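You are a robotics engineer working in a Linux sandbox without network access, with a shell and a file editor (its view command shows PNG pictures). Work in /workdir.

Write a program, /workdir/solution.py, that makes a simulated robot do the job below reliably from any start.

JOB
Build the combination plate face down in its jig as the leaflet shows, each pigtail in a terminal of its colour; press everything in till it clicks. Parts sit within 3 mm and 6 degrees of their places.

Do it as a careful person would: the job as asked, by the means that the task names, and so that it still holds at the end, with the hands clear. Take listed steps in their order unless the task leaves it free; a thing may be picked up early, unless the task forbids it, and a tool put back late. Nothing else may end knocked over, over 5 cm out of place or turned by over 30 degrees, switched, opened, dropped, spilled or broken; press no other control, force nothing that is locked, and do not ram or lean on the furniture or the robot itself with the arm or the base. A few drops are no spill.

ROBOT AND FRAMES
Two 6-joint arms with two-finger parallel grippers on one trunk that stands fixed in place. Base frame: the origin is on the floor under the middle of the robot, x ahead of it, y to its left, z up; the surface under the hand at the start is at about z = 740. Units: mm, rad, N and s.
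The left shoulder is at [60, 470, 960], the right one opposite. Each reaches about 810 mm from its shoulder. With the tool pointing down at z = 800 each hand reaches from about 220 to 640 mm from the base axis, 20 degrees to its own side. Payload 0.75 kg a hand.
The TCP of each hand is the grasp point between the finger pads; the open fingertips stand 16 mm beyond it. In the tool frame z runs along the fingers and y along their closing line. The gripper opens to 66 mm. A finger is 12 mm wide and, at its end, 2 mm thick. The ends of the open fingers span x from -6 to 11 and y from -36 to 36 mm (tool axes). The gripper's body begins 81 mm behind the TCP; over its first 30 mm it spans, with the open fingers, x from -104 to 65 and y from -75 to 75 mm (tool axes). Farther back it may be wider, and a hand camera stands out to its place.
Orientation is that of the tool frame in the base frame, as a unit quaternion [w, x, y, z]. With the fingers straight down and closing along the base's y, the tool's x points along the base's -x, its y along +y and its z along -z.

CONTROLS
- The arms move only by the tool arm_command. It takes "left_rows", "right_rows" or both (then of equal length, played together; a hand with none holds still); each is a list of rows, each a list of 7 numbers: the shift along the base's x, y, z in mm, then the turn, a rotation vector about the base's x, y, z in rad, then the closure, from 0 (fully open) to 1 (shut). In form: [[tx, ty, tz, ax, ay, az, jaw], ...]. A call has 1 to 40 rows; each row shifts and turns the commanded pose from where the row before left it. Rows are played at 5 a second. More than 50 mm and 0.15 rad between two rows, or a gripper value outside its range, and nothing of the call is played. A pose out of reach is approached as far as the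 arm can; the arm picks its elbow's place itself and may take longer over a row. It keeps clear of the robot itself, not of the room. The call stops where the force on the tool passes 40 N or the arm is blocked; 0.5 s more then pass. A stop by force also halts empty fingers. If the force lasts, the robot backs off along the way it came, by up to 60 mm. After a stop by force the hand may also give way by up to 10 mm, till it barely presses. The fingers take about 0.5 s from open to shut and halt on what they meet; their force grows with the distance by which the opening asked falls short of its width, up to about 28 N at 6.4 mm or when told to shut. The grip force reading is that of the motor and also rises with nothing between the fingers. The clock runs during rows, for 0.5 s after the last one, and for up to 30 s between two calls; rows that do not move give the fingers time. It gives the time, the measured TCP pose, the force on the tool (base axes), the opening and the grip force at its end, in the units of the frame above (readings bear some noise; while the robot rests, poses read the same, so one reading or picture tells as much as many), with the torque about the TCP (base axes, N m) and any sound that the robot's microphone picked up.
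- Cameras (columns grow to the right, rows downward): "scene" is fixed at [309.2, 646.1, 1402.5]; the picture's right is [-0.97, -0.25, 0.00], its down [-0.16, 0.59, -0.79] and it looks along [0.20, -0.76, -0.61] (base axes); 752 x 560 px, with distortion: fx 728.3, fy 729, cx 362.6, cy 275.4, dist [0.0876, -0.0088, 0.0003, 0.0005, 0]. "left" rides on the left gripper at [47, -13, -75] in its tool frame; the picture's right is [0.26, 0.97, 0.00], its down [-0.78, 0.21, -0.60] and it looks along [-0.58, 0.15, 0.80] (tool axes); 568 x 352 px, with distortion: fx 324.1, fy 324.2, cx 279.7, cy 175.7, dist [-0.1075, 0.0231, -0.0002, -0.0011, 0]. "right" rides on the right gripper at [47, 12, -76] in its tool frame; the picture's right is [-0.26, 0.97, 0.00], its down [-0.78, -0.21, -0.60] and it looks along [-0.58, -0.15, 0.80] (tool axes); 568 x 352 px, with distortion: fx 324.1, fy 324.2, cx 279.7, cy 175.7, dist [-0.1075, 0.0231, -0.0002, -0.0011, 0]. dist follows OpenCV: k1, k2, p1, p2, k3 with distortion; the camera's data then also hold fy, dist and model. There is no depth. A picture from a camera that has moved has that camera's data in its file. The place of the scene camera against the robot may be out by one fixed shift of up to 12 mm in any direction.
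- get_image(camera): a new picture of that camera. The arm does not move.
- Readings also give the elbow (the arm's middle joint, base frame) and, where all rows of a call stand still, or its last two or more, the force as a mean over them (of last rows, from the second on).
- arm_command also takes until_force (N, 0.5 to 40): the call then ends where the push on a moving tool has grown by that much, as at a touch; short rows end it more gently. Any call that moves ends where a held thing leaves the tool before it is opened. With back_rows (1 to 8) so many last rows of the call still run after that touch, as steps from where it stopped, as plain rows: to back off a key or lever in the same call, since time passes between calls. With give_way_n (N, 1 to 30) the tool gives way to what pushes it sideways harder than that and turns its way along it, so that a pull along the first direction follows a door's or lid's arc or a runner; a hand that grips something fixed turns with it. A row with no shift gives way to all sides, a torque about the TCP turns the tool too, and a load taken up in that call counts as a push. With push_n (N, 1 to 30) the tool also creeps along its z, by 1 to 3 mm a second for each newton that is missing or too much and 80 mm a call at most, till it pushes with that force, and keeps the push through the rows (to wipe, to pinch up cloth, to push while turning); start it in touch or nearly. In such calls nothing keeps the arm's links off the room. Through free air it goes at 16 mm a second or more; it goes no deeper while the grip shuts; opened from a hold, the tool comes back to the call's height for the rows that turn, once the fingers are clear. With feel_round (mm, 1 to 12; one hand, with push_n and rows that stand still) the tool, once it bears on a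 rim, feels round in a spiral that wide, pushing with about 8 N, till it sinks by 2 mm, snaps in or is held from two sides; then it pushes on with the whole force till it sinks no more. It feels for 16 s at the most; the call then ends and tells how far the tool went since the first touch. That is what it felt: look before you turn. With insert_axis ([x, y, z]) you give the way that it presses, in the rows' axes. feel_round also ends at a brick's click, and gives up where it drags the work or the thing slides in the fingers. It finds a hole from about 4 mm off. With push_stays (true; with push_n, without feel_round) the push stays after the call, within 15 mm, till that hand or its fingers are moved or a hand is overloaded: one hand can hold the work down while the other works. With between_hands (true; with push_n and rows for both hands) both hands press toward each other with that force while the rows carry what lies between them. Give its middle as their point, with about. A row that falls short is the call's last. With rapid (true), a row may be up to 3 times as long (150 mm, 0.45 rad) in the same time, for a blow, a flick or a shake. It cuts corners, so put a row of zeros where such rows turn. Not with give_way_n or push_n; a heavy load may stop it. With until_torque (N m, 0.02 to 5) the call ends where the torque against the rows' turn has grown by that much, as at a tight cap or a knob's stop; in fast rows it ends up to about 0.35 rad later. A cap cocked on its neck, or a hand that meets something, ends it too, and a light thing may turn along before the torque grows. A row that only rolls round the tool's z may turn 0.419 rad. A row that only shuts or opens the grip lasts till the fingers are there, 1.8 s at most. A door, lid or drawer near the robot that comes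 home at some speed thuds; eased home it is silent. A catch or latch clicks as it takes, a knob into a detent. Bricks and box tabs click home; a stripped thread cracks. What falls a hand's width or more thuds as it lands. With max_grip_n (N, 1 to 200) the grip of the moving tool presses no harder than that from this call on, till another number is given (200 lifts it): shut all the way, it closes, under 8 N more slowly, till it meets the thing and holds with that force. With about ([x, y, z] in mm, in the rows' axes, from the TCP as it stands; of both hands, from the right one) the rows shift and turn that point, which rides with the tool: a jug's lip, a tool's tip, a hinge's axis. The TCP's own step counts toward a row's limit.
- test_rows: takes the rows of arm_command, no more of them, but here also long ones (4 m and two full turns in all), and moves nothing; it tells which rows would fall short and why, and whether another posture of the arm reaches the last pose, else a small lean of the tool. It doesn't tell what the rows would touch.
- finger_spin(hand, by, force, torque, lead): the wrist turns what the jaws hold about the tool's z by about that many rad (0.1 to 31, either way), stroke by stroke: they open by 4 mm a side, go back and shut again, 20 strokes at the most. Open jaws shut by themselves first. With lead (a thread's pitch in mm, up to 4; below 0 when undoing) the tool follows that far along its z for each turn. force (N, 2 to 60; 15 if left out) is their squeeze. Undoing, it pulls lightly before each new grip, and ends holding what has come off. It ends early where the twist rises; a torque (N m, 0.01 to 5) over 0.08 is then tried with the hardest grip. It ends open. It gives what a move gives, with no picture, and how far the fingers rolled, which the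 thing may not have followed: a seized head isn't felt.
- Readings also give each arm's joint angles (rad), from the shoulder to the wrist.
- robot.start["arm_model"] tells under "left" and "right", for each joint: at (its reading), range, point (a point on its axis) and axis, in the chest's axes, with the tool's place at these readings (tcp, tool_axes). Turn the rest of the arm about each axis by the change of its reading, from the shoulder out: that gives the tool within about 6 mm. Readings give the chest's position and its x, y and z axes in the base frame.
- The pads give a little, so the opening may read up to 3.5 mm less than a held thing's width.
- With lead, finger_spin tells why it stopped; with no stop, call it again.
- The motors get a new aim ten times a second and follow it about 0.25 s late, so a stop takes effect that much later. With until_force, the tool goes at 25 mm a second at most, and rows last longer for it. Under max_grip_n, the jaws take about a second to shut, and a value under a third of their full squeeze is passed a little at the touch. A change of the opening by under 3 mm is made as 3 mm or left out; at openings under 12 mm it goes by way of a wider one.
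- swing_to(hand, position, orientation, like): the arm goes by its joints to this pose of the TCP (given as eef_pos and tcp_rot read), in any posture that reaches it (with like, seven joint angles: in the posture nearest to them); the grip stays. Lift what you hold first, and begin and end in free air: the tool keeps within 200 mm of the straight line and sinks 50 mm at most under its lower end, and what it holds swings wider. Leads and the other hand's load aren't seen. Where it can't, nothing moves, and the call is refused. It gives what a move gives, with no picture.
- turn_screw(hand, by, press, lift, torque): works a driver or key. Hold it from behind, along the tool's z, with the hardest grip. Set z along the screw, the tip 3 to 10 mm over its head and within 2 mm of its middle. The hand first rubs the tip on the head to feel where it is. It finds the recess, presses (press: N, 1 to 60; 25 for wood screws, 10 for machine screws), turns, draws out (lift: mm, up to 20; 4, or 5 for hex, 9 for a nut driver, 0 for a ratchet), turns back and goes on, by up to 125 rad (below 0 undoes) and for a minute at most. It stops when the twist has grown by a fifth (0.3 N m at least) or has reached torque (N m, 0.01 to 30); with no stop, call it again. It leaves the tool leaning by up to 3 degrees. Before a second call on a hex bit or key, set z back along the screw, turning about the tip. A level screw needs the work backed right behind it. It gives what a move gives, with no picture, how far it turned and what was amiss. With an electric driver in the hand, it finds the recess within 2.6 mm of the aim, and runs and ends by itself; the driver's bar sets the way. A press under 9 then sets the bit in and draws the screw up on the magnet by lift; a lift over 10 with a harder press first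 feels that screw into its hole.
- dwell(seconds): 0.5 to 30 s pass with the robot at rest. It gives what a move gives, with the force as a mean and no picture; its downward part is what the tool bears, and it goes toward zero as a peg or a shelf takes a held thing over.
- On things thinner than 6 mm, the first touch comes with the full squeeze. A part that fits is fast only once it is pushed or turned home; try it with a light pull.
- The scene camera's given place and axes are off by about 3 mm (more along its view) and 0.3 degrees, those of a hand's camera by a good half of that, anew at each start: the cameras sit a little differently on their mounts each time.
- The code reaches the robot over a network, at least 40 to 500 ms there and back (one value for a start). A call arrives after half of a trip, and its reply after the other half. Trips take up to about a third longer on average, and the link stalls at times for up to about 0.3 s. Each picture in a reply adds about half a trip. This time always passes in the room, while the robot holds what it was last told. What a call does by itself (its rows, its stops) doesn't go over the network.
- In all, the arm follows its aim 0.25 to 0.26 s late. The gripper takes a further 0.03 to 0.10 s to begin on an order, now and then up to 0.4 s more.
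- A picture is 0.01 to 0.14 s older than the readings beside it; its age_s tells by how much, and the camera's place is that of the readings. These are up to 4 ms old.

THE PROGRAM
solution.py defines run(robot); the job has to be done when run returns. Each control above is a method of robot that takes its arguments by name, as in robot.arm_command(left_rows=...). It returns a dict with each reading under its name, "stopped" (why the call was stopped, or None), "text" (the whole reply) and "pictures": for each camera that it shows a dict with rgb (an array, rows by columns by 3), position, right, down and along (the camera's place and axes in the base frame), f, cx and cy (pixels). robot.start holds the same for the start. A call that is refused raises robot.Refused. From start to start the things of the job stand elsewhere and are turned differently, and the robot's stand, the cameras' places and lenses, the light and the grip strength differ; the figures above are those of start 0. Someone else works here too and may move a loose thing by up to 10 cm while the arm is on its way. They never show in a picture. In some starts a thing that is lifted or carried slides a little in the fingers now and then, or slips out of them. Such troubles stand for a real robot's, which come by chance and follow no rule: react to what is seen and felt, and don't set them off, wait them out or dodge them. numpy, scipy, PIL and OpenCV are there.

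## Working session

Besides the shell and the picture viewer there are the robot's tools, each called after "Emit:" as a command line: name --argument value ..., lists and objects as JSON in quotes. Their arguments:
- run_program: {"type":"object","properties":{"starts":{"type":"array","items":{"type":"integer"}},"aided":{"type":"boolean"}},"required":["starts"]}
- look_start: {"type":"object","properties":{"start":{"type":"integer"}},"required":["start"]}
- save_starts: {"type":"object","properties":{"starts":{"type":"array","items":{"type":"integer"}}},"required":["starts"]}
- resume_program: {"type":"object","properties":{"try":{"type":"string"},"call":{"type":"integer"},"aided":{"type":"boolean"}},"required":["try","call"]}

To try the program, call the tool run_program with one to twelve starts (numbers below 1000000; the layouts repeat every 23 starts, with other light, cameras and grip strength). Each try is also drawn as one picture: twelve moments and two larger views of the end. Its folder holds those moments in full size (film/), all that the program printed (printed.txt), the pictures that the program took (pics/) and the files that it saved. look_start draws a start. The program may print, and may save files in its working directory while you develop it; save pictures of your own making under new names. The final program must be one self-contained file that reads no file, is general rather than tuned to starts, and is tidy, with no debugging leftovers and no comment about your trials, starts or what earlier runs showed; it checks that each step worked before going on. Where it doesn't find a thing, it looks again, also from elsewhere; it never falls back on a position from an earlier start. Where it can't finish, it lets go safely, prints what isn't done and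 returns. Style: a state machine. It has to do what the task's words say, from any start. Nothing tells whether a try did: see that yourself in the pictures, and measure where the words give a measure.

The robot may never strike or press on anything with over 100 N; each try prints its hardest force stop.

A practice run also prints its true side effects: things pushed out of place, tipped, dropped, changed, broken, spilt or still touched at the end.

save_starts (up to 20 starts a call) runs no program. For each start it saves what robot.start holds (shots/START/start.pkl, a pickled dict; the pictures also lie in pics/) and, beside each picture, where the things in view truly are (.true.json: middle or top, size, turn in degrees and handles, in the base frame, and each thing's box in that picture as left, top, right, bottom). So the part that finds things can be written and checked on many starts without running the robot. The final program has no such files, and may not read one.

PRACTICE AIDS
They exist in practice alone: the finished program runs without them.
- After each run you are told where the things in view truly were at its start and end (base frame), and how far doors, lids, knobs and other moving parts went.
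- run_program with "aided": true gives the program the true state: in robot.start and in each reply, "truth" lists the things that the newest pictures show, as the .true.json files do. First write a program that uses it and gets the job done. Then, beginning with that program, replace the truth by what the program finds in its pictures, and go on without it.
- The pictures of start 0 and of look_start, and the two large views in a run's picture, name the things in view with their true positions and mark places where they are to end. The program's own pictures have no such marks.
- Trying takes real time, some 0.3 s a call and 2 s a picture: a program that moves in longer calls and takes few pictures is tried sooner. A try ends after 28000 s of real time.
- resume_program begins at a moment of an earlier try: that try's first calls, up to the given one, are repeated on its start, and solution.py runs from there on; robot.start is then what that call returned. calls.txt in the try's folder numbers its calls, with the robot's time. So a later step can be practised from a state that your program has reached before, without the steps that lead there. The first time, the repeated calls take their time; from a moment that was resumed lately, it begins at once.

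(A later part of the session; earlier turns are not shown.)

```bash
cd /workdir && cat src/40_motion.py src/50_plan.py
```

```text
# ---------------------------------------------------------------------------
# Moving one arm.
# ---------------------------------------------------------------------------

# A joint rests this far (rad) from its command: it sags under weight and trails by its friction.
SAG = np.array([0.0, 3.3, 2.0, 11.0, 8.0, 0.0]) * 1e-3
FRICTION = np.array([2.8, 10.0, 6.0, 2.8, 5.0, 2.3]) * 1e-3
FRICTION_PER_TORQUE = np.array([0.0, 1.4, 0.0, 0.0, 0.0, 0.0]) * 1e-3
STIFFNESS = np.array([300.0, 265.0, 227.0, 60.0, 60.0, 30.0]) * 1e3
SEVEN = [0, 1, 3, 4, 5, 6]
SHOULDER = 1


def between(A, B, step, turn=0.1):
    """Poses along the straight way from A to B, without A."""
    twist = difference(B, A)
    count = max(1, math.ceil(max(np.linalg.norm(twist[:3]) / step, np.linalg.norm(twist[3:]) / turn)))
    return [nudged(A, twist * k / count) for k in range(1, count + 1)]


class Arm:
    """One arm. Poses given to it and taken from it are true poses, not those that it reads."""

    def __init__(self, robot, side):
        self.robot, self.side, self.chain = robot, side, Chain(side)
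        self.offsets, self.base = np.zeros(6), np.eye(4)
        self.heard = []
        self.read(robot.start)
        self.given_mount = inverse(self.chain.tool(self.q)) @ View(robot.start['pictures'][side]).T
        self.mount = self.given_mount
        self.direction = np.ones(6)
        self.trim, self.give = np.zeros((2, 6)), np.zeros(6)
        self.command = self.q - self.lag(self.q)
        self.jaw = 0.0

    def read(self, reply):
        side = self.side
        q = np.array(reply[side + '_joint angles'])[SEVEN]
        w, x, y, z = reply[side + '_tcp_rot']
        self.q = self.fuse(q, pose(reply[side + '_eef_pos'], Rotation.from_quat([x, y, z, w]).as_matrix()))
        self.opening = reply[side + '_gripper_width']
        self.wrench = np.r_[reply[side + '_wrist_force'], np.multiply(reply[side + '_wrist_torque'], 1000)]
        self.heard += [reply['heard']] if reply.get('heard') else []
        self.reply = reply

    def fuse(self, q, T):
        """The joint angles that agree best with a reading of the joints and one of the pose."""
        scale = np.array([0.15] * 3 + [0.001] * 3)
        J = self.chain.jacobian(q) / scale[:, None]
        return q + np.linalg.solve(J.T @ J + np.eye(6) / 0.0007 ** 2, J.T @ (difference(T, self.chain.tool(q)) / scale))

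    def tool(self, q=None):
        return self.base @ self.chain.tool((self.q if q is None else q) + self.offsets)

    def joints(self, T):
        return self.chain.joints(inverse(self.base) @ T)[0] - self.offsets

    def reaches(self, T, spare=0.0):
        q, distance = self.chain.joints(inverse(self.base) @ T)
        return (distance < REACH - spare) & ((q > JOINT_MIN) & (q < JOINT_MAX)).all(-1)

    def lag(self, q):
        torques = self.chain.weight_torques(q)
        friction = FRICTION + FRICTION_PER_TORQUE * np.abs(torques)
        return SAG * torques - self.direction * friction + np.where(self.direction > 0, *self.trim) + self.give

    def learn_lag(self, moved):
        """Adapt the lag of the joints that have just moved through free air and come to rest."""
        surprise = np.clip(self.q - self.command - self.lag(self.q), -0.01, 0.01) * moved
        self.trim += 0.2 * surprise * np.array([self.direction > 0, self.direction < 0])

    def play(self, commands, hold=0, **options):
        """Send joint commands as rows; False if the arm was stopped."""
        rows, T = [], self.chain.tool(self.command)
        for command in commands:
            for step in between(T, self.chain.tool(command), 48, 0.14):
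                rows.append([float(v) for v in difference(step, T)] + [self.jaw])
                T = step
            self.command = command
        rows += [[0.0] * 6 + [self.jaw]] * hold
        for first in range(0, len(rows), 40):
            self.read(self.robot.arm_command(**{self.side + '_rows': rows[first:first + 40]}, **options))
            if self.reply['stopped'] or 'out of reach' in self.reply['text']:
                self.command, self.give = self.q, np.zeros(6)
                return False
        return True

    def follow(self, path, hold=0, **options):
        """Go through these joint angles, allowing for sag and friction."""
        commands, last = [], self.q
        for q in path:
            moves = np.abs(q - last) > 0.0015
            self.direction = np.where(moves, np.sign(q - last), self.direction)
            last = np.where(moves, q, last)
            commands.append(q - self.lag(q))
        return self.play(commands, hold, **options)

    def go(self, T, step=25.0, hold=0, **options):
        return self.follow([self.joints(way) for way in between(self.tool(), T, step)], hold, **options)

    def miss(self, goal, point):
        """The twist, taken at a point of the tool, that is still needed to reach the goal."""
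        T = self.tool()
        return np.r_[apply(goal, point) - apply(T, point), difference(goal, T)[3:]]

    def correct(self, miss, point):
        """The command that makes up for a small miss. The shoulder never rises for it: it sticks too hard."""
        scale = np.array([0.15, 0.15, 1.0, 0.01, 0.01, 0.01])
        reluctance = np.diag(1 / np.square([0.004, 0.002, 0.002, 0.01, 0.01, 0.01]))
        J = self.chain.jacobian(self.q + self.offsets, apply(self.tool(), point)) / scale[:, None]
        step = np.linalg.solve(J.T @ J + reluctance, J.T @ (miss / scale))
        if step[SHOULDER] < 0:
            J[:, SHOULDER] = 0
            step = np.linalg.solve(J.T @ J + reluctance, J.T @ (miss / scale))
        moves = np.abs(step) > 0.0007
        self.direction = np.where(moves, np.sign(step), self.direction)
        return np.where(moves, self.q + step - self.lag(self.q), self.command), step * moves

    def settle(self, goal, point, tolerance=0.5, tries=6):
        """Bring a point of the tool over the place that it has at the goal; return the miss that is left."""
        for _ in range(tries):
            if np.linalg.norm(self.miss(goal, point)[:2]) < tolerance:
                break
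            before, (command, step) = self.q, self.correct(self.miss(goal, point), point)
            self.play([command], hold=1)
            self.learn_lag((step != 0) & (((self.q - before) * self.direction > 0.001) | (np.abs(step) > 0.0015)))
        return np.linalg.norm(self.miss(goal, point)[:2])

    def sink(self, depth, step=2.0, hold=1, **options):
        """Lower the command by depth, keeping the corrections that it holds."""
        change, old_lag = self.joints(shifted(self.tool(), -depth * UP)) - self.q, self.lag(self.q)
        self.direction = np.where(np.abs(change) > 0.0007, np.sign(change), self.direction)
        start, count = self.command + old_lag - self.lag(self.q), math.ceil(abs(depth) / step)
        return self.play([start + change * k / count for k in range(1, count + 1)], hold, **options)

    def press(self, force, point, over=None):
        """Bear down with this force at a point of the tool, and keep that point over a place if one is given."""
        at, start = apply(self.tool(), point), self.command
        give = force * self.chain.jacobian(self.q + self.offsets, at)[2] / STIFFNESS
        self.command, self.give = self.command + self.give - give, give
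        end = self.command
        if over is not None and np.linalg.norm((over - at)[:2]) > 0.5:
            end = self.correct(np.r_[(over - at)[:2], np.zeros(4)], point)[0]
        self.command = start
        return self.play([start + (end - start) * k / 3 for k in (1, 2, 3)], hold=1)

    def open_to(self, opening, **options):
        self.jaw = float(np.clip(1 - opening / FULL_OPENING, 0, 1))
        self.play([], hold=3, **options)

    def swing(self, q):
        """Go to these joint angles by an absolute order, which puts the command in step again."""
        self.direction = np.sign(q - self.q)
        self.command = q - self.lag(q)
        T = self.chain.tool(self.command)
        x, y, z, w = Rotation.from_matrix(T[:3, :3]).as_quat()
        self.read(self.robot.swing_to(hand=self.side, position=T[:3, 3].tolist(), orientation=[w, x, y, z],
                                      like=np.insert(self.command, 2, 0.0).tolist()))

    def look(self):
        view = View(self.robot.get_image(camera=self.side)['pictures'][self.side])
        view.arm, view.q = self, self.fuse(self.q, view.T @ inverse(self.given_mount))
        view.T = self.tool(view.q) @ self.mount
        view.cover(finger(self.opening), self.tool(view.q), 7)
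        return view


class Calibration:
    """Finds the jig's pose, and each arm's joint offsets, footing and camera mount, from views of the jig."""

    ARM_SPREAD = np.r_[1.0 * DEG, 0.5 * DEG, 0.5 * DEG, [2.5 * DEG] * 3, [2.0] * 3, [0.17 * DEG] * 3,
                       [1.0] * 3, [0.3 * DEG] * 3]
    JIG_SPREAD = np.array([30.0, 30.0, 0.3, 0.1 * DEG, 0.1 * DEG, 10 * DEG])
    FLOOR = np.diag(np.square([0.25] * 3 + [0.001] * 3))

    def __init__(self, arms, jig):
        self.arms, self.first_jig, self.jig = arms, jig, jig
        self.x = np.zeros(18 * len(arms) + 6)
        self.seen = []

    def add(self, view, fit):
        covariance = 4 * np.linalg.inv(fit.information + spread(10, 5)) + self.FLOOR
        self.seen.append((view.arm, view.q, inverse(view.T) @ fit.T, np.linalg.inv(np.linalg.cholesky(covariance))))

    def count(self, arm):
        return sum(seen[0] is arm for seen in self.seen)

    def solve(self):
        prior = np.diag(1 / np.square(np.r_[np.tile(self.ARM_SPREAD, len(self.arms)), self.JIG_SPREAD]))
        for tolerance in (100, 100, 10, 5, 5):
            H, g = prior.copy(), -prior @ self.x
            for arm, q, relative, whiten in self.seen:
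                miss, J = self._miss(arm, q, relative)
                miss, J = whiten @ miss, whiten @ J
                trust = 1 / (1 + miss @ miss / tolerance ** 2)
                H += trust * J.T @ J
                g -= trust * J.T @ miss
            self.x += np.linalg.solve(H, g)
            self.jig = nudged(self.first_jig, self.x[-6:])
            for arm, x in zip(self.arms, self.x[:-6].reshape(-1, 18)):
                arm.offsets = x[:6].copy()
                arm.mount = nudged(arm.given_mount, x[6:12])
                arm.base = nudged(pose(arm.chain.shoulder), x[12:]) @ pose(-arm.chain.shoulder)

    def _miss(self, arm, q, relative):
        tool = arm.tool(q)
        camera = tool @ arm.mount
        seen = camera @ relative
        point = seen[:3, 3]

        def rigid(axes, pivot):
            return np.block([[axes, np.cross(axes.T, point - pivot).T], [np.zeros((3, 3)), axes]])

        J = np.zeros((6, len(self.x)))
        first = 18 * self.arms.index(arm)
        J[:, first:first + 18] = np.hstack([arm.chain.jacobian(q + arm.offsets, point),
                                            rigid(tool[:3, :3], camera[:3, 3]), rigid(np.eye(3), arm.chain.shoulder)])
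        J[:, -6:] = -np.eye(6)
        return difference(seen, self.jig), J


# ---------------------------------------------------------------------------
# What stands on the table, and ways round it.
# ---------------------------------------------------------------------------

TRAVEL_GAP = 30.0
LIFT = 25.0
REGRIP_COST = 4.0


class Terrain:
    """A map of how high things stand, in cells of one millimetre."""

    WIDENING = (1, 4, 10)
    HEADROOM = (0.0, 3.0, 8.0)

    def __init__(self, ground, things):
        self.height = ground.copy()
        for shape, T in things:
            self._add(shape, T)
        self.widened = [cv2.dilate(self.height, cv2.getStructuringElement(cv2.MORPH_ELLIPSE, (2 * r + 1,) * 2))
                        for r in self.WIDENING]

    def _add(self, shape, T):
        for solid in shape.bulk:
            corners = apply(T, solid)
            low = np.clip(np.floor(corners[:, :2].min(0) - MAP_ORIGIN), 0, MAP_SIZE).astype(int)
            high = np.clip(np.ceil(corners[:, :2].max(0) - MAP_ORIGIN) + 1, 0, MAP_SIZE).astype(int)
            cells = np.moveaxis(np.mgrid[low[0]:high[0], low[1]:high[1]], 0, -1) + MAP_ORIGIN
            planes = ConvexHull(corners).equations
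            slope = np.where(np.abs(planes[:, 2]) < 1e-6, 1e-6, planes[:, 2])
            level = -(cells @ planes[:, :2].T + planes[:, 3]) / slope
            top, bottom = level[..., slope > 0].min(-1), level[..., slope < 0].max(-1)
            patch = self.height[low[0]:high[0], low[1]:high[1]]
            np.maximum(patch, np.where(top >= bottom, top, 0), out=patch)

    def gap(self, points, grade):
        """How far above the map the points lie; a higher grade keeps a wider margin."""
        cells = np.clip(np.rint(points[..., :2] - MAP_ORIGIN), 0, np.subtract(MAP_SIZE, 1)).astype(np.int32)
        return points[..., 2] - self.widened[grade][cells[..., 0], cells[..., 1]] - self.HEADROOM[grade]

    def hand_gap(self, tools, opening, load=None, least_grade=0):
        """The least gap under a hand, and what it carries, for each of a stack of tool poses."""
        groups = list(enumerate(hand_points(opening))) + ([] if load is None else [(0, load)])
        turns, places = np.swapaxes(tools[..., :3, :3], -1, -2), tools[..., None, :3, 3]
        return np.min([self.gap(points @ turns + places, max(grade, least_grade)).min(-1)
                       for grade, points in groups], 0)


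def within_reach(arm, T):
    """The pose, drawn toward the shoulder if it lies too far from it."""
    wrist = apply(T, [0, 0, -HAND]) - arm.chain.shoulder
    longest = math.sqrt(max((REACH + 1) ** 2 - wrist[2] ** 2, 1.0))
    return shifted(T, np.r_[wrist[:2], 0] * min(longest / np.linalg.norm(wrist[:2]) - 1, 0))


def route(arm, goal, terrain, opening, load=None):
    """Joint angles that lead from where the arm is to the goal, well above what stands between."""
    first, last = arm.q, arm.joints(goal)
    count = 2 + int(np.abs((last - first) / [0.04, 0.05, 0.08, 0.1, 0.1, 0.12]).max())
    tools = np.array([arm.tool(q) for q in np.linspace(first, last, count)])
    lifts = np.maximum(TRAVEL_GAP - terrain.hand_gap(tools, opening, load, 2), 0)
    lifts = ndimage.uniform_filter1d(ndimage.maximum_filter1d(lifts, 5, mode='nearest'), 3, mode='nearest')
    raised = [shifted(T, lift * UP) for T, lift in zip(tools, lifts)]
    ways = between(tools[0], raised[0], 15) + raised[1:] + between(raised[-1], goal, 20)
    return [arm.joints(within_reach(arm, T)) for T in ways]


def posture_cost(arm, tools):
    """How awkward each of a stack of tool poses is; infinite where the arm can't take it and lift from it."""
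    q, distance = arm.chain.joints(inverse(arm.base) @ tools)
    lifted = tools.copy()
    lifted[..., 2, 3] += LIFT
    lean = np.arccos(np.clip(-tools[..., 2, 2], -1, 1))
    cost = (2 * lean ** 2 + (np.maximum(distance - 570, 0) / 35) ** 2 + 0.2 * q[..., 3] ** 2
            + 0.6 * (q[..., 5] / JOINT_MAX[5]) ** 4 + 3 * np.maximum(0.6 - q[..., 4], 0))
    return np.where(arm.reaches(tools) & arm.reaches(lifted) & (lean < 60 * DEG), cost, np.inf)


def grip_costs(arms, kind, places, terrain):
    """Cost of each grip on a part at each of these places, as [place, arm, grip]."""
    tools = np.array(places)[:, None] @ np.array([grip.T for grip in kind.grips])
    costs = np.stack([posture_cost(arm, tools) for arm in arms], 1)
    sizes = np.array([(grip.width, grip.opening) for grip in kind.grips])
    for size in np.unique(sizes, axis=0):
        where = np.nonzero(np.isfinite(costs).any(1) & (sizes == size).all(1))
        for first in range(0, len(where[0]), 500):
            place, grip = (index[first:first + 500] for index in where)
            gap = np.minimum(*(terrain.hand_gap(tools[place, grip], opening) for opening in size))
            costs[place[gap < 0], :, grip[gap < 0]] = np.inf
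    return costs


class Move:
    """One carry: which arm takes the part by which grip, from what pose to what pose."""

    def __init__(self, arm, grip, source, target, final, cost):
        self.arm, self.grip, self.source, self.target, self.final, self.cost = arm, grip, source, target, final, cost


def plan_move(arms, kind, sources, goals, stops, terrain, may_fit=True):
    """The first carry on the cheapest way from one of the sources to one of the goals, or None.

    Sources are pairs of a pose and an extra cost. Stops are poses where the part may be set down for a new grip.
    """
    own = np.array([grip.cost for grip in kind.grips])
    at_source = grip_costs(arms, kind, [T for T, _ in sources], terrain) + own
    at_source += np.array([extra for _, extra in sources])[:, None, None]
    at_goal = grip_costs(arms, kind, goals, terrain) + np.where([grip.fits for grip in kind.grips], 0, np.inf)
    targets, onward = list(goals), at_goal + (0 if may_fit else np.inf)
    if len(stops) and (at_source.min(0) + onward.min(0)).min() > REGRIP_COST:
        at_stop = grip_costs(arms, kind, stops, terrain)
        ahead = at_goal.min(0)
        for _ in range(3):
            rest = (at_stop + own + ahead).min((1, 2), keepdims=True) + REGRIP_COST
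            ahead = np.minimum(ahead, (at_stop + rest).min(0))
        targets, onward = targets + list(stops), np.concatenate([onward, at_stop + rest])
    total = at_source.min(0) + onward.min(0)
    arm, grip = np.unravel_index(np.argmin(total), total.shape)
    if not np.isfinite(total[arm, grip]):
        return None
    target = np.argmin(onward[:, arm, grip])
    return Move(arms[arm], kind.grips[grip], sources[np.argmin(at_source[:, arm, grip])][0], targets[target],
                target < len(goals), total[arm, grip])


def viewpoints(arm, target, distance):
    """A stack of tool poses from which the arm's camera has the target in the middle of its picture."""
    toward = heading(target - arm.chain.shoulder)
    leans = [(0, 0)] + [(turn, lean) for lean in (15, 30, 45) for turn in range(-135, 181, 45)]
    turns = np.array([rot_z(toward + turn * DEG) @ rot_y(-lean * DEG) @ rot_z(-turn * DEG) @ DOWN @ rot_z(roll * DEG)
                      for turn, lean in leans for roll in range(-150, 151, 25)])
    tools = np.tile(np.eye(4), (len(turns), 1, 1))
    tools[:, :3, :3] = turns
    tools[:, :3, 3] = target - turns @ apply(arm.mount, unit([0, -0.12, 1]) * distance)
    return tools
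```

```bash
cd /workdir && cat src/60_bench.py exp.py build.sh last.sh
```

```text
# ---------------------------------------------------------------------------
# What is known of the table, and the skills of the hands on it.
# ---------------------------------------------------------------------------

class Trouble(Exception):
    """A step didn't work out."""


class Part:
    """A part of the job: T is where it was last seen."""

    def __init__(self, name, kind):
        self.name, self.kind = name, kind
        self.T = None
        self.fitted = False

    @property
    def centre(self):
        return apply(self.T, self.kind.centre)


def grip_spread(tool, T):
    """Information matrix of a held part's pose: the pads leave it free only in their own plane."""
    R = tool[:3, :3].T
    arm = np.cross(np.eye(3), tool[:3, 3] - T[:3, 3]).T
    A = np.block([[R, R @ arm], [np.zeros((3, 3)), R]]) / np.array([3, 0.4, 3, DEG, 6 * DEG, DEG])[:, None]
    return A.T @ A


class Bench:
    """The table with what stands on it, and both arms."""

    def __init__(self, robot):
        self.robot = robot
        self.right, self.left = self.arms = [Arm(robot, 'right'), Arm(robot, 'left')]
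        self.ground = np.full(MAP_SIZE, TABLE_Z, np.float32)
        self.jig = self.block = None
        self.parts = []
        self.parked = set()

    def things(self, without=None):
        things = [(JIG, self.jig), (BLOCK, self.block)]
        things += [(part.kind.shape, part.T) for part in self.parts if part is not without]
        return [(shape, T) for shape, T in things if T is not None]

    def things_near(self, point, without=None):
        return [(shape, T) for shape, T in self.things(without) if np.linalg.norm(T[:2, 3] - point[:2]) < 170]

    def terrain(self, without=None):
        return Terrain(self.ground, self.things(without))

    def park(self, arm):
        if arm not in self.parked:
            place = arm.chain.shoulder + [270, 40 * arm.chain.sign, 40]
            self.travel(arm, pose(place, DOWN), alone=False)
            self.parked.add(arm)

    def travel(self, arm, goal, part=None, held=None, alone=True):
        """Bring a hand, with the part that it may hold, to a pose in free air."""
        if alone:
            self.park(self.left if arm is self.right else self.right)
        self.parked.discard(arm)
        load = None if part is None else apply(held, part.kind.points)
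        way = route(arm, goal, self.terrain(part), arm.opening, load)
        if not arm.follow(way[:-1]):
            raise Trouble(f'the {arm.side} arm was stopped on its way')
        arm.swing(way[-1])

    def view_of(self, target, distance, earlier=(), arms=None, slope=60 * DEG):
        """Take a picture of a point, from another side than the earlier pictures."""
        terrain, choices = self.terrain(), []
        for arm in arms or self.arms:
            tools = viewpoints(arm, target, distance)
            sight = tools[:, :3, :3] @ arm.mount[:3, 2]
            cost = 0.5 * posture_cost(arm, tools) + 4 * (np.arcsin(-sight[:, 2]) - slope) ** 2
            cost += 0.15 * np.abs(arm.joints(tools) - arm.q).sum(1) + 0.3 * (arm in self.parked)
            for view in earlier:
                cost += 4 * np.exp(8 * (sight @ unit(target - view.T[:3, 3]) - 1))
            for k in np.argsort(cost)[:60]:
                if np.isfinite(cost[k]) and terrain.hand_gap(tools[k], FULL_OPENING, least_grade=2) > 15:
                    choices.append((cost[k], arm, tools[k]))
                    break
        if not choices:
            if distance > 450:
                raise Trouble('there is no place to look from')
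            return self.view_of(target, distance + 50, earlier, arms, slope)
        _, arm, tool = min(choices, key=lambda choice: choice[0])
        self.travel(arm, tool)
        if arm.opening < FULL_OPENING - 3:
            arm.open_to(FULL_OPENING)
        return arm.look()

    def take(self, arm, part, grip, source):
        """Close the fingers on a part; return its pose in the hand."""
        goal = source @ grip.T
        terrain, lift = self.terrain(part), LIFT
        self.travel(arm, shifted(goal, max(lift, apply(source, part.kind.points)[:, 2].max() - goal[2, 3] + 20) * UP))
        arm.open_to(grip.opening)
        arm.go(shifted(goal, 12 * UP), 8)
        arm.go(shifted(goal, 6 * UP), 3, hold=1)
        miss = arm.settle(shifted(goal, 6 * UP), TIP, 0.8)
        arm.sink(arm.tool()[2, 3] - goal[2, 3])
        e = difference(arm.tool(), goal)
        arm.open_to(0)
        print('take', part.name, 'miss %.1f' % miss, e[:3], e[3:] / DEG, 'width', arm.opening, 'of', grip.width)
        if not max(grip.width - 4.5, 0.5) < arm.opening < grip.width + 2.5:
            raise Trouble('missed')
        return inverse(grip.T)

    def in_hand(self, arm, part, held, view):
        tool = arm.tool()
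        T = tool @ held
        fit = search_shape([view], part.kind.shape, [T], grip_spread(tool, T), 4)[0]
        keep('held ' + part.name, view, P=fit.T)
        d = difference(inverse(tool) @ fit.T, held)
        print('  in hand %.2f' % fit.support, d[:3], d[3:] / DEG)
        return inverse(tool) @ fit.T

import pickle,builtins
_out=open('out.txt','w')
def print(*a,**k): builtins.print(*a,file=_out,flush=True,**k)
np.set_printoptions(precision=2,suppress=True,linewidth=200)
DOWN=np.diag([-1.,1,-1])
LOG=[]
def keep(tag,v,**kw):
    LOG.append(dict(tag=tag,side=v.arm.side,rgb=v.rgb.astype(np.uint8),focal=v.focal,centre=v.centre,dist=v.dist,T=v.T,q=v.q,tool=v.arm.tool(v.q),opening=v.arm.opening,**kw))
def dump(): pickle.dump(LOG,open('log.pkl','wb'))
def lean(az,t,roll): return rot_z(az)@rot_y(-t)@DOWN@rot_z(roll)
def view_poses(arm,target,rng,n,J,dist=(170,240),zmin=800,side=0.9,steep=-0.55):
    P=[]
    for k in range(3000):
        a0=heading(target-arm.chain.shoulder)
        R=lean(a0+rng.uniform(-side,side),rng.uniform(0,45)*DEG,rng.uniform(-2.9,2.9));C=R@arm.mount[:3,:3];v=C[:,2]
        if v[2]>steep: continue
        d=rng.uniform(*dist)
        p=target-v*d+C[:,1]*d*0.12-R@arm.mount[:3,3];T=pose(p,R);q=arm.joints(T)
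        if not arm.reaches(T) or abs(q[3])>1.2 or q[4]<0.3: continue
        B=apply(T,[[x,y,z] for x in (-110,65) for y in (-75,75) for z in (-81,-150)]+[[0,-36,16],[0,36,16]])
        if B[:,2].min()<zmin or ((B-[J[0]+200,0,740])@[-0.855,0,0.52]).min()<25: continue
        if B[(B[:,1]<J[1]-40)&(B[:,0]>J[0]-40),2].min(initial=1000)<850: continue
        P.append((q[5],T))
        if len(P)==n: break
    return [T for _,T in sorted(P,key=lambda b:b[0])]
def hop(a,T,h=40):
    up=np.array([0,0,h*1.]);up[:2]=unit(a.chain.shoulder[:2]-T[:2,3])*8
    a.swing(a.joints(shifted(T,up)));a.go(T,hold=2)
def home(a): a.swing(a.joints(pose([330,-350*a.chain.sign,1000],DOWN)))
def calibrate(robot,n=10):
    A=[Arm(robot,'right'),Arm(robot,'left')]
    b=[t for t in robot.start['truth'] if t['name']=='blue pigtail'][0]['centre']
    cal=Calibration(A,pose([b[0]-61,b[1]+138,JIG_TOP]));rng=np.random.default_rng(0);views=[]
    for a in A: home(a)
    for a in A:
        for T in view_poses(a,cal.jig[:3,3],rng,n,cal.jig[:3,3]):
            hop(a,T);v=a.look();best=None;views.append(v)
            for k in range(6):
                g=cal.jig if k==0 else nudged(cal.jig,np.r_[rng.normal(size=3)*3,rng.normal(size=3)*.02])
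                f=search_shape([v],JIG,[g],spread(6,2),20 if cal.count(a)<2 else 7)[0];f=fit_shape([v],JIG,f.T,spread(10,5),reaches=(2,1.5,1.5,1.5))
                if best is None or f.support>best.support: best=f
                if f.support>0.66: break
            d=difference(best.T,cal.jig)
            if VERB: print(a.side,'%.2f'%best.support,d[:3],d[3:]/DEG)
            if best.support>0.55: cal.add(v,best);cal.solve()
            a.go(shifted(a.tool(),[0,0,40]))
        home(a)
    for v in views: v.T=v.arm.tool(v.q)@v.arm.mount;keep('jig',v,J=cal.jig)
    for a in A: print(a.side,a.offsets/DEG,a.mount[:3,3],difference(a.base@pose(a.chain.shoulder),pose(a.chain.shoulder))*[1,1,1,57,57,57])
    print('jig',cal.jig[:3,3],rotvec(cal.jig[:3,:3])/DEG)
    return A,cal

class Counter:
    def __init__(s,robot,n=0): s.r=robot;s.n=n;s.start=robot.start;s.Refused=robot.Refused
    def __getattr__(s,k):
        f=getattr(s.r,k)
        def g(**kw):
            s.n+=1;return f(**kw)
        return g
KINDS=dict(PLATE=PLATE,FRAME=FRAME,MODULE=MODULE,WIRE=WIRE)
def checkpoint(B,tag=''):
    d=dict(n=B.robot.n,bench={k:v for k,v in B.__dict__.items() if isinstance(v,(np.ndarray,float,int,dict)) or v is None},parked=[a.side for a in B.parked],
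      arms=[{k:v for k,v in a.__dict__.items() if k not in('robot','chain','reply')} for a in B.arms],
      parts=[{k:(v if k!='kind' else [n for n in KINDS if KINDS[n] is v][0]) for k,v in p.__dict__.items()} for p in B.parts])
    import zlib;open('ck%d.pkl'%B.robot.n,'wb').write(zlib.compress(pickle.dumps(d)));print('ck',B.robot.n,tag)
def restore(robot,path):
    import zlib;d=pickle.loads(zlib.decompress(open(path,'rb').read()));robot=Counter(robot,d['n'])
    B=Bench.__new__(Bench);B.__dict__.update(d['bench']);B.robot=robot;B.arms=[]
    for x in d['arms']:
        a=Arm.__new__(Arm);a.give=np.zeros(6);a.__dict__.update(x);a.robot=robot;a.chain=Chain(a.side);B.arms.append(a)
    B.right,B.left=B.arms;B.parked={a for a in B.arms if a.side in d['parked']};B.parts=[]
    for x in d['parts']:
        p=Part.__new__(Part);p.__dict__.update(x);p.kind=KINDS[x['kind']];B.parts.append(p)
    return B

TRACE=[]
_read=Arm.read
def _traced(self,reply):
    _read(self,reply)
    if hasattr(self,'command'): TRACE.append(dict(side=self.side,n=getattr(self.robot,'n',0),cmd=self.command.copy(),q=self.q.copy(),w=self.wrench.copy(),dir=self.direction.copy(),trim=self.trim.copy(),who=[f.function for f in __import__('inspect').stack(0)[1:4]],stopped=reply['stopped']))
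Arm.read=_traced
def dump(): pickle.dump(LOG,open('log.pkl','wb'));pickle.dump(TRACE,open('trace.pkl','wb'))
#!/bin/sh
# usage: build.sh [extra files]  -> solution.py
cd /workdir; cat src/*.py "$@" > solution.py; python3 -m py_compile solution.py
#!/bin/sh
d=$(ls -d /workdir/runs/* | tail -1); echo $d; cut -c1-${2:-170} $d/out.txt | tail -n +${1:-1}; tail -12 $d/printed.txt
```

```bash
cd /workdir && cat e6.py e10.py e11.py e12.py e13.py dev.py dev2.py lay.py
```

```text
VERB=False
def say(a): print('    ',a.reply['stopped'],a.wrench.round(),a.reply.get('heard'))
def locate(B,p,c,z=740):
    t=np.array([c[0],c[1],c[2]]);vs=[]
    for k in range(2): vs.append(B.view_of(t,190,vs));keep('loc '+p.name,vs[-1])
    k=p.kind
    G=[pose([c[0],c[1],z],rot_z(a*DEG))@R for R in k.rests[:2] for a in range(0,180 if k is not MODULE else 360,10)]
    F=search_shape(vs,k.shape,G,spread(10,8,10,15),12,B.things_near(t,p));p.T=F[0].T
    print('locate',p.name,[v.arm.side for v in vs],'%.2f'%F[0].support,p.T[:3,3],Rotation.from_matrix(p.T[:3,:3]).as_euler('ZYX')/DEG)
def put(B,mv,p,held,touch,forces=()):
    a=mv.arm;a.go(shifted(a.tool(),30*UP),8)
    B.travel(a,shifted(mv.target@inverse(held),(touch+20)*UP),p,held)
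    held=B.in_hand(a,p,held,a.look()) if p.kind is not PLATE else held;goal=mv.target@inverse(held)
    a.go(shifted(goal,(touch+10)*UP),6);a.go(shifted(goal,(touch+4)*UP),3,hold=1)
    m=a.settle(shifted(goal,(touch+4)*UP),held[:3,3]);a.sink(a.tool()[2,3]-goal[2,3]+1)
    d=difference(a.tool()@held,mv.target);print('  lowered miss %.1f'%m,d[:3],d[3:]/DEG,end='');say(a)
    c0=a.command
    for f in forces:
        a.press(f,held[:3,3]*[0,0,0]+TIP);d=difference(a.tool()@held,mv.target);print('  press',f,d[:3],d[3:]/DEG,end='');say(a)
        if a.reply.get('heard') or a.reply['stopped']: break
    if forces and not a.reply['stopped']: a.play([c0],1)
    a.open_to(mv.grip.opening);a.go(shifted(a.tool(),35*UP),6);p.T=mv.target
    if mv.final:
        v=B.view_of(p.centre,190);f=fit_shape([v],p.kind.shape,p.T,spread(3,3),B.things_near(p.centre,p));keep('done '+p.name,v,P=f.T)
        d=difference(f.T,p.T);print('  seen %.2f'%f.support,d[:3],d[3:]/DEG)
def setup(robot):
    A,cal=calibrate(robot,6);B=Bench(robot);B.right,B.left=B.arms=A;B.jig=cal.jig;J=cal.jig[:3,3]
    B.block=pose(J+[39,-185,6])
    x,y=np.mgrid[:MAP_SIZE[0],:MAP_SIZE[1]]+MAP_ORIGIN[:,None,None]
    B.ground[:]=np.maximum(740,np.minimum(740+(x-J[0]-200)*1.7,1020));B.ground[x<210]=840
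    B.ground[(abs(x-J[0]-39)<25)&(abs(y-J[1]+185)<55)]=828;B.ground[(y<-310)&(x>390)]=800
    B.ground[(abs(x-500)<100)&(abs(y-170)<55)]=753
    return B

def fetch(B,p,goals,stops):
    for k in range(3):
        mv=plan_move(B.arms,p.kind,[(p.T,0)],goals,stops,B.terrain(p));print('move',mv.arm.side,'%.2f'%mv.cost,[round(tilt_of(T@mv.grip.T@pose(rotation=DOWN))/DEG) for T in (mv.source,mv.target)],mv.grip.width,mv.final,mv.target[:3,3])
        try: return mv,B.take(mv.arm,p,mv.grip,mv.source)
        except Trouble:
            a=mv.arm;a.open_to(mv.grip.opening);a.go(shifted(a.tool(),40*UP));B.park(a)
            tr={t['name']:np.array(t['centre'])-[5,0,0] for t in B.robot.get_image(camera='scene')['truth']};locate(B,p,tr[p.name])
COL=['blue','green','black','yellow','red','brown','white']
def run(robot):
    B=restore(robot,'/workdir/runs/023_start0/ck222.pkl');r,l=B.arms
    try:
        J=B.jig[:3,3]
        x,y=np.mgrid[:MAP_SIZE[0],:MAP_SIZE[1]]+MAP_ORIGIN[:,None,None]
        t=B.block[:3,3]+[0,0,25];vs=[]
        for k in range(3): vs.append(B.view_of(t,220,vs,arms=[r],slope=45*DEG));keep('block',vs[-1])
        F=search_shape(vs,BLOCK,[pose([*B.block[:2,3],BLOCK_TOP])],spread(5,1,2,4),10);B.block=F[0].T;print('block',F[0].support,B.block[:3,3],rotvec(B.block[:3,:3])/DEG)
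        B.ground[(abs(x-J[0]-39)<25)&(abs(y-J[1]+185)<55)]=740
        for c,h in zip(COL,BLOCK_HOLES):
            p=Part(c,WIRE);p.T=B.block@pose(h-[0,0,12]);B.parts.append(p)
        for p in B.parts[5:]:
            G=[nudged(p.T,np.r_[0,0,0,a*DEG,b*DEG,0]) for a in (-4,0,4) for b in (-4,0,4)]
            F=sorted((fit_shape(vs,WIRE.shape,g,spread(1,3,1,0.1),B.things_near(p.centre,p)) for g in G),key=lambda f:-f.support)
            d=difference(F[0].T,p.T);p.T=F[0].T;print(p.name,['%.2f'%f.support for f in F[:3]],d[:3],d[3:]/DEG,p.centre)
        print([(t['name'],t['centre'],t['tilt']) for t in robot.get_image(camera='scene')['truth'] if 'pigt' in t['name'] or 'socket' in t['name']]);B.robot.n+=1
        p=B.parts[2];vs=[]
        for k in range(3): vs.append(B.view_of(p.centre+[0,0,17],150,vs,slope=70*DEG));keep('sock',vs[-1])
        f=fit_shape(vs,MODULE.shape,p.T,spread(2,2),B.things_near(p.centre,p));d=difference(f.T,p.T);print('socket',f.support,d[:3],d[3:]/DEG,p.T)
        p.T=f.T
        checkpoint(B)
    finally: dump()
def observe(B,obs,worker,target,dist=170):
    tool=worker.tool();tools=viewpoints(obs,target,dist);sight=tools[:,:3,:3]@obs.mount[:3,2]
    cost=0.3*posture_cost(obs,tools)+6*(1-np.abs(sight@tool[:3,1]))+2*(np.arcsin(-sight[:,2])-30*DEG)**2
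    terrain=B.terrain();into=inverse(tool)
    for k in np.argsort(cost)[:200]:
        if not np.isfinite(cost[k]): break
        pts=np.vstack(hand_points(66)[1:])
        if terrain.hand_gap(tools[k],66,least_grade=2)>10 and HAND_SOLIDS.clearance(apply(into@tools[k],pts)).min()>25:
            print('  obs',dist,cost[k],sight[k]);B.travel(obs,tools[k],alone=False);return
    observe(B,obs,worker,target,dist+30)
def truth(B,name):
    t=[t for t in B.robot.get_image(camera='scene')['truth'] if t['name'].startswith(name+' pig')]
    print('  truth',[(x['centre'],x['tilt']) for x in t])
def run(robot):
    B=restore(robot,'/workdir/runs/026_start0/ck241.pkl');r,l=B.arms
    try:
        S=B.parts[2]
        for name,x in (('blue',13),('green',0),('red',-13)):
            p=[p for p in B.parts if p.name==name][0];mouth=S.T@pose([x,0,34])
            turns=[pose(rotation=rot_z(a*DEG)) for a in range(0,360,10)]
            mv=plan_move([r],WIRE,[(p.T@t,0) for t in turns],[mouth@pose([0,0,-11])@t for t in turns],[],B.terrain(p))
            print(name,'move %.2f'%mv.cost,mv.grip.T[:3,3],[(round(tilt_of(T@mv.grip.T@pose(rotation=DOWN))/DEG),round(heading((T@mv.grip.T)[:3,2])/DEG),(T@mv.grip.T)[2,0].round(2)) for T in (mv.source,mv.target)])
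            held=B.take(r,p,mv.grip,mv.source);r.go(shifted(r.tool(),20*UP),4);say(r)
            goal=mv.target@inverse(held);B.travel(r,shifted(goal,35*UP),p,held)
            r.go(shifted(goal,22*UP),5);r.go(shifted(goal,16*UP),3,hold=1);m=r.settle(shifted(goal,16*UP),held[:3,3]);print('  miss',m)
            observe(B,l,r,mouth[:3,3]+[0,0,25])
            def see(tag):
                vs=[l.look(),r.look()];tool=r.tool();T=tool@held
                vs[0].cover(finger(r.opening)+HAND_BODY,tool,3)
                f=search_shape(vs,WIRE.shape,[T],grip_spread(tool,T),4,B.things_near(mouth[:3,3],p))[0]
                for v in vs: keep(name+tag,v,P=f.T,mouth=mouth)
                d=difference(f.T,T);print('  seen %.2f'%f.support,d[:3],d[3:]/DEG,'tip',f.T[:3,3]-mouth[:3,3]);return f.T
            T=see('hover');held=inverse(r.tool())@T;goal=shifted(goal,mv.target[:3,3]-apply(goal,held[:3,3]))
            m=r.settle(shifted(goal,16*UP),held[:3,3])
            def tell(t): print('  ',t,(r.tool()@held)[:3,3]-mouth[:3,3],end='');say(r)
            tell('start')
            r.sink((r.tool()@held)[2,3]-mouth[2,3]+3);tell('sunk')
            see('in')
            c0=r.command
            for k in range(8):
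                r.press(4,held[:3,3]);tell('press')
                if r.reply.get('heard') or r.reply['stopped']: break
            see('pressed')
            if not r.reply['stopped']: r.play([r.q-r.lag(r.q)],1)
            tell('relaxed');r.open_to(mv.grip.opening);r.go(shifted(r.tool(),-25*r.tool()[:3,2]),5);r.go(shifted(r.tool(),30*UP),8)
            p.T=mouth@pose([0,0,-11]);keep(name+'done',l.look(),P=p.T,mouth=mouth);truth(B,name);checkpoint(B)
    finally: dump()
def run(robot):
    B=restore(robot,'/workdir/runs/026_start0/ck241.pkl');r,l=B.arms
    try:
        S=B.parts[2]
        for name,x,off in (('blue',13,(0,0)),('green',0,(1.5,1)),('red',-13,(-1.5,1.5))):
            p=[p for p in B.parts if p.name==name][0];mouth=S.T@pose([x,0,34])
            turns=[pose(rotation=rot_z(a*DEG)) for a in range(0,360,10)]
            mv=plan_move([r],WIRE,[(p.T@t,0) for t in turns],[mouth@pose([0,0,-11])@t for t in turns],[],B.terrain(p))
            held=B.take(r,p,mv.grip,mv.source);print(name,r.reply['right_grasp_force']);r.go(shifted(r.tool(),20*UP),4)
            goal=mv.target@inverse(held);B.travel(r,shifted(goal,35*UP),p,held)
            observe(B,l,r,mouth[:3,3]+[0,0,25])
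            def see(tag):
                vs=[l.look(),r.look()];tool=r.tool();T=tool@held
                vs[0].cover(finger(r.opening)+HAND_BODY,tool,3)
                f=search_shape(vs,WIRE.shape,[T],grip_spread(tool,T)/4,4,B.things_near(mouth[:3,3],p))[0]
                for v in vs: keep(name+tag,v,P=f.T,mouth=mouth)
                print('  seen %.2f'%f.support,'tip',f.T[:3,3]-mouth[:3,3],'lean',f.T[:2,2]/DEG);return inverse(tool)@f.T
            def tell(t): T=r.tool()@held;print('  ',t,T[:3,3]-mouth[:3,3],'grip',apply(T,[0,0,48])[:2]-mouth[:2,3],end='');say(r)
            held=see('hover');goal=mv.target@inverse(held)
            r.go(shifted(goal,22*UP),5);r.go(shifted(goal,16*UP),3,hold=1);m=r.settle(shifted(goal,16*UP),held[:3,3]);tell('hover')
            held=see('hover2')
            r.sink(r.tool()[2,3]-goal[2,3]-2);tell('sunk');held=see('in');pt=apply(held,[0,0,48])
            for F in (4,7,10,13,15,15,15,15,15):
                r.press(F,pt,mouth[:3,3]+(np.r_[off,0] if F<15 else 0));tell('press %d'%F)
                if r.reply.get('heard') or r.reply['stopped']: break
            see('pressed');r.press(0,pt);tell('relaxed')
            r.open_to(mv.grip.opening);r.go(shifted(r.tool(),-25*r.tool()[:3,2]),5);r.go(shifted(r.tool(),30*UP),8)
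            p.T=mouth@pose([0,0,-13]);truth(B,name);checkpoint(B)
    finally: dump()
def run(robot):
    B=restore(robot,'/workdir/runs/028_start0/ck307.pkl');r,l=B.arms
    try:
        S=B.parts[2];p=[p for p in B.parts if p.name=='blue'][0];mouth=S.T@pose([13,0,34])
        def see(tag,both=True):
            vs=[l.look(),r.look()][:1+both];vs[0].cover(finger(r.opening)+HAND_BODY,r.tool(),3)
            f=search_shape(vs,WIRE.shape,[p.T],spread(0.7,3,2,.1),3,B.things_near(mouth[:3,3],p))[0]
            for v in vs: keep('blue'+tag,v,P=f.T,mouth=mouth)
            print('  seen %.2f'%f.support,'tip',f.T[:3,3]-mouth[:3,3],'lean',f.T[:2,2]/DEG);p.T=f.T
        r.open_to(66);see('before');r.open_to(0)
        top=apply(p.T,[0,0,76]);a0=heading(top-r.chain.shoulder)
        goal=[g for g in (pose(top-R@TIP,R) for R in (rot_z(a0)@rot_y(-t*DEG)@DOWN@rot_z(math.pi/2) for t in range(0,40,2))) if r.reaches(shifted(g,25*UP))][0];print(r.reaches(goal),tilt_of(goal@pose(rotation=DOWN))/DEG)
        B.travel(r,shifted(goal,25*UP),alone=False);r.go(shifted(goal,10*UP),3);r.go(shifted(goal,4*UP),3,hold=1);r.settle(shifted(goal,4*UP),TIP)
        def tell(t): print('  ',t,apply(r.tool(),TIP)-top,end='');say(r)
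        tell('hover');r.sink(r.tool()[2,3]-goal[2,3]);tell('sunk');c0=r.command
        for k in range(10):
            r.press(4,TIP);tell('press')
            if k==4: see('pressed',False)
            if r.reply.get('heard') or r.reply['stopped']: break
        r.go(shifted(r.tool(),20*UP),4);r.open_to(66);see('after');truth(B,'blue');checkpoint(B)
    finally: dump()
import glob,pickle,json,sys
src=''.join(open(f).read() for f in sorted(glob.glob('/workdir/src/*.py')))
exec(compile(src,'sol','exec'))
from sheet import sheet
np.set_printoptions(precision=2,suppress=True,linewidth=200)
def draw(view,items,scale=3,crop=True,gamma=1.0,pad=25,others=()):
    im=(255*(np.clip(view.rgb[:,:,::-1],0,255)/255)**gamma).astype(np.uint8)
    im=cv2.resize(im,None,fx=scale,fy=scale,interpolation=cv2.INTER_CUBIC);all_=[]
    cols=[(0,0,255),(255,0,0),(255,0,255),(0,160,0),(0,255,255),(255,255,0)]
    for k,(shape,T) in enumerate(items):
        e=Edges(view,shape,T,[o for j,o in enumerate(items) if j!=k]+list(others))
        if not len(e): continue
        uv=e.project(T)[0];all_.append(uv)
        for u in uv: cv2.circle(im,tuple(np.rint(((u+.5)*scale-.5)*4).astype(int)),4 if scale>=2 else 2,cols[k%6],-1,cv2.LINE_AA,2)
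    if crop and all_:
        uv=np.vstack(all_);a=np.maximum(uv.min(0)-pad,0)*scale;b=(uv.max(0)+pad)*scale
        im=im[int(a[1]):int(b[1]),int(a[0]):int(b[0])]
    return im
import base
def load(path,tags=None):
    out=[]
    for tag,side,o,im in pickle.load(open(path,'rb')):
        if tags and not any(tag.startswith(t) for t in tags): continue
        v=View(im['pictures'][side]);v.tag=tag;v.side=side;v.o=o;v.truth=im.get('truth');v.T0=v.T.copy()
        tool=v.T@inverse(pose([46.7,11.5 if side=='right' else -12,-74.5],base.CAMR[side]))
        v.cover(finger(o[side+'_gripper_width']),tool,7);out.append(v)
    return out
from scipy.spatial import cKDTree
def rectify(v,T,xr,yr,z,s=5,gamma=1,grid=10):
    xs=np.arange(xr[0],xr[1],1/s);ys=np.arange(yr[0],yr[1],1/s)
    P=np.stack(np.broadcast_arrays(xs[None,:],ys[::-1,None],z),-1)
    uv=v.project(apply(T,P));im=sample(v.rgb,uv)
    im=np.ascontiguousarray((255*(im[:,:,::-1]/255)**gamma).astype(np.uint8))
    for x in range(int(math.ceil(xr[0]/grid))*grid,int(xr[1]),grid):
        for y in range(int(math.ceil(yr[0]/grid))*grid,int(yr[1]),grid):
            c=(int((x-xr[0])*s),int((yr[1]-y)*s)-1);cv2.circle(im,c,3 if x==0 or y==0 else 1,(0,0,255),-1)
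    return im
def tune(make,p,items,free,iters=6,reach=2,prior=spread(5,3),others=lambda v:(),quiet=False):
    """items: list of [view,T]"""
    p=dict(p)
    for it in range(iters):
        S=make(**p);D=[]
        for k in free:
            S2=make(**{**p,k:p[k]+1e-3});d,i=cKDTree(S2.points).query(S.points);dd=(S2.points[i]-S.points)/1e-3;dd[d>5e-3]=0;D.append(dd)
        tree=cKDTree(S.points);n=len(free);H=np.eye(n)*0.5;g=np.zeros(n);sup=[]
        for item in items:
            v,T=item;f=fit_shape([v],S,T,prior,others(v),reaches=(reach+.5,reach,1.5));item[1]=T=f.T;sup.append(f.support)
            e=Edges(v,S,T,others(v));idx=tree.query(e.points)[1];off,st,w,nr=e.match(T,reach);J=e.slopes(T,nr)
            A=np.stack([((d[idx]@T[:3,:3].T)*J[:,:3]).sum(1) for d in D],1);W=st*w/(1+(off/(reach/2))**2)**2
            Hp=J.T@(J*W[:,None])+prior;B=A.T@(J*W[:,None]);M=np.linalg.inv(Hp)
            H+=A.T@(A*W[:,None])-B@M@B.T;g+=A.T@(W*off)-B@M@(J.T@(W*off))
        dp=np.linalg.solve(H,g)
        for k,x in zip(free,dp): p[k]+=x
    print('support %.3f'%np.mean(sup),', '.join('%s=%.2f(%.2f)'%(k,p[k],s) for k,s in zip(free,np.sqrt(np.diag(np.linalg.inv(H))))))
    return p
def mkview(d):
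    T=d['T'];v=View(dict(rgb=d['rgb'],f=d['focal'][0],fy=d['focal'][1],cx=d['centre'][0],cy=d['centre'][1],dist=d['dist'],position=T[:3,3],right=T[:3,0],down=T[:3,1],along=T[:3,2]))
    v.d=d;v.tag=d['tag']
    if d.get('tool') is not None: v.cover(finger(d['opening']),d['tool'],4)
    return v
def load2(path,tags=None):
    return [mkview(d) for d in pickle.load(open(path,'rb')) if 'rgb' in d and (not tags or any(d['tag'].startswith(t) for t in tags))]
def crop(v,p,r,scale=4,gamma=1):
    uv=v.project(np.array(p,float));d=np.linalg.norm(v.T[:3,3]-p);k=r*v.focal[0]/d
    M=np.array([[1,0,k-uv[0]],[0,1,k-uv[1]]])*(r*scale/k)
    im=cv2.warpAffine(v.rgb[:,:,::-1],M,(int(2*r*scale),)*2,flags=cv2.INTER_CUBIC)
    return (255*(np.clip(im,0,255)/255)**gamma).astype(np.uint8)
def tune2(make,p,views,T,free,iters=6,reach=2,others=(),pp=0.5,pprior=spread(3,2)):
    p=dict(p);n=len(free);T0=T
    for it in range(iters):
        S=make(**p);D=[]
        for k in free:
            S2=make(**{**p,k:p[k]+1e-3});d,i=cKDTree(S2.points).query(S.points);dd=(S2.points[i]-S.points)/1e-3;dd[d>5e-3]=0;D.append(dd)
        tree=cKDTree(S.points);H=np.zeros((n+6,n+6));H[:n,:n]=np.eye(n)*pp;H[n:,n:]=pprior;g=np.zeros(n+6);g[n:]=-pprior@difference(T,T0);sup=[];pr=spread(0.15,0.08)
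        for v in views:
            f=fit_shape([v],S,T,pr,others,reaches=(reach,));sup.append(f.support)
            e=Edges(v,S,T,others);idx=tree.query(e.points)[1];off,st,w,nr=e.match(T,reach);J=e.slopes(T,nr)
            A=np.c_[np.stack([((d[idx]@T[:3,:3].T)*J[:,:3]).sum(1) for d in D],1),J];W=st*w/(1+(off/(reach/2))**2)**2
            Hp=J.T@(J*W[:,None])+pr;B=A.T@(J*W[:,None]);M=np.linalg.inv(Hp)
            H+=A.T@(A*W[:,None])-B@M@B.T;g+=A.T@(W*off)-B@M@(J.T@(W*off))
        dp=np.linalg.solve(H,g);T=nudged(T,dp[n:])
        for k,x in zip(free,dp): p[k]+=x
    print('support %.3f'%np.mean(sup),', '.join('%s=%.2f(%.2f)'%(k,p[k],s) for k,s in zip(free,np.sqrt(np.diag(np.linalg.inv(H))))),T[:3,3],'tilt %.2f'%(tilt_of(T)/DEG))
    return p,T
from dev import *
exec(open('exp.py').read().replace("_out=open('out.txt','w')","_out=sys.stdout"))
class Fake:
    start=None;Refused=Exception
from dev import *
def truth(n):
    d={}
    for m in (n,n+23,n+46):
        for f in glob.glob('shots/%d/pics/*.true.json'%m):
            for t in json.load(open(f))['things']: d.setdefault(t['name'],t)
    return d
NAMES=['white face plate','black module frame','white socket module','cream switch module','grey bell push module']
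if __name__=='__main__':
  for n in range(23):
    d=truth(n);b=d.get('blue pigtail');s='%2d jig %s'%(n,b and (int(b['centre'][0]-59),int(b['centre'][1]+138)))
    for k in NAMES:
        t=d.get(k)
        if not t: s+=' | %s ?'%k.split()[1];continue
        c=t['centre'];r=min(math.hypot(c[0]-60,c[1]-y) for y in (-470,470))
        s+=' | %3d,%4d y%4d t%2d r%3d'%(c[0],c[1],t['yaw'],t['tilt'],r)
    print(s)
```

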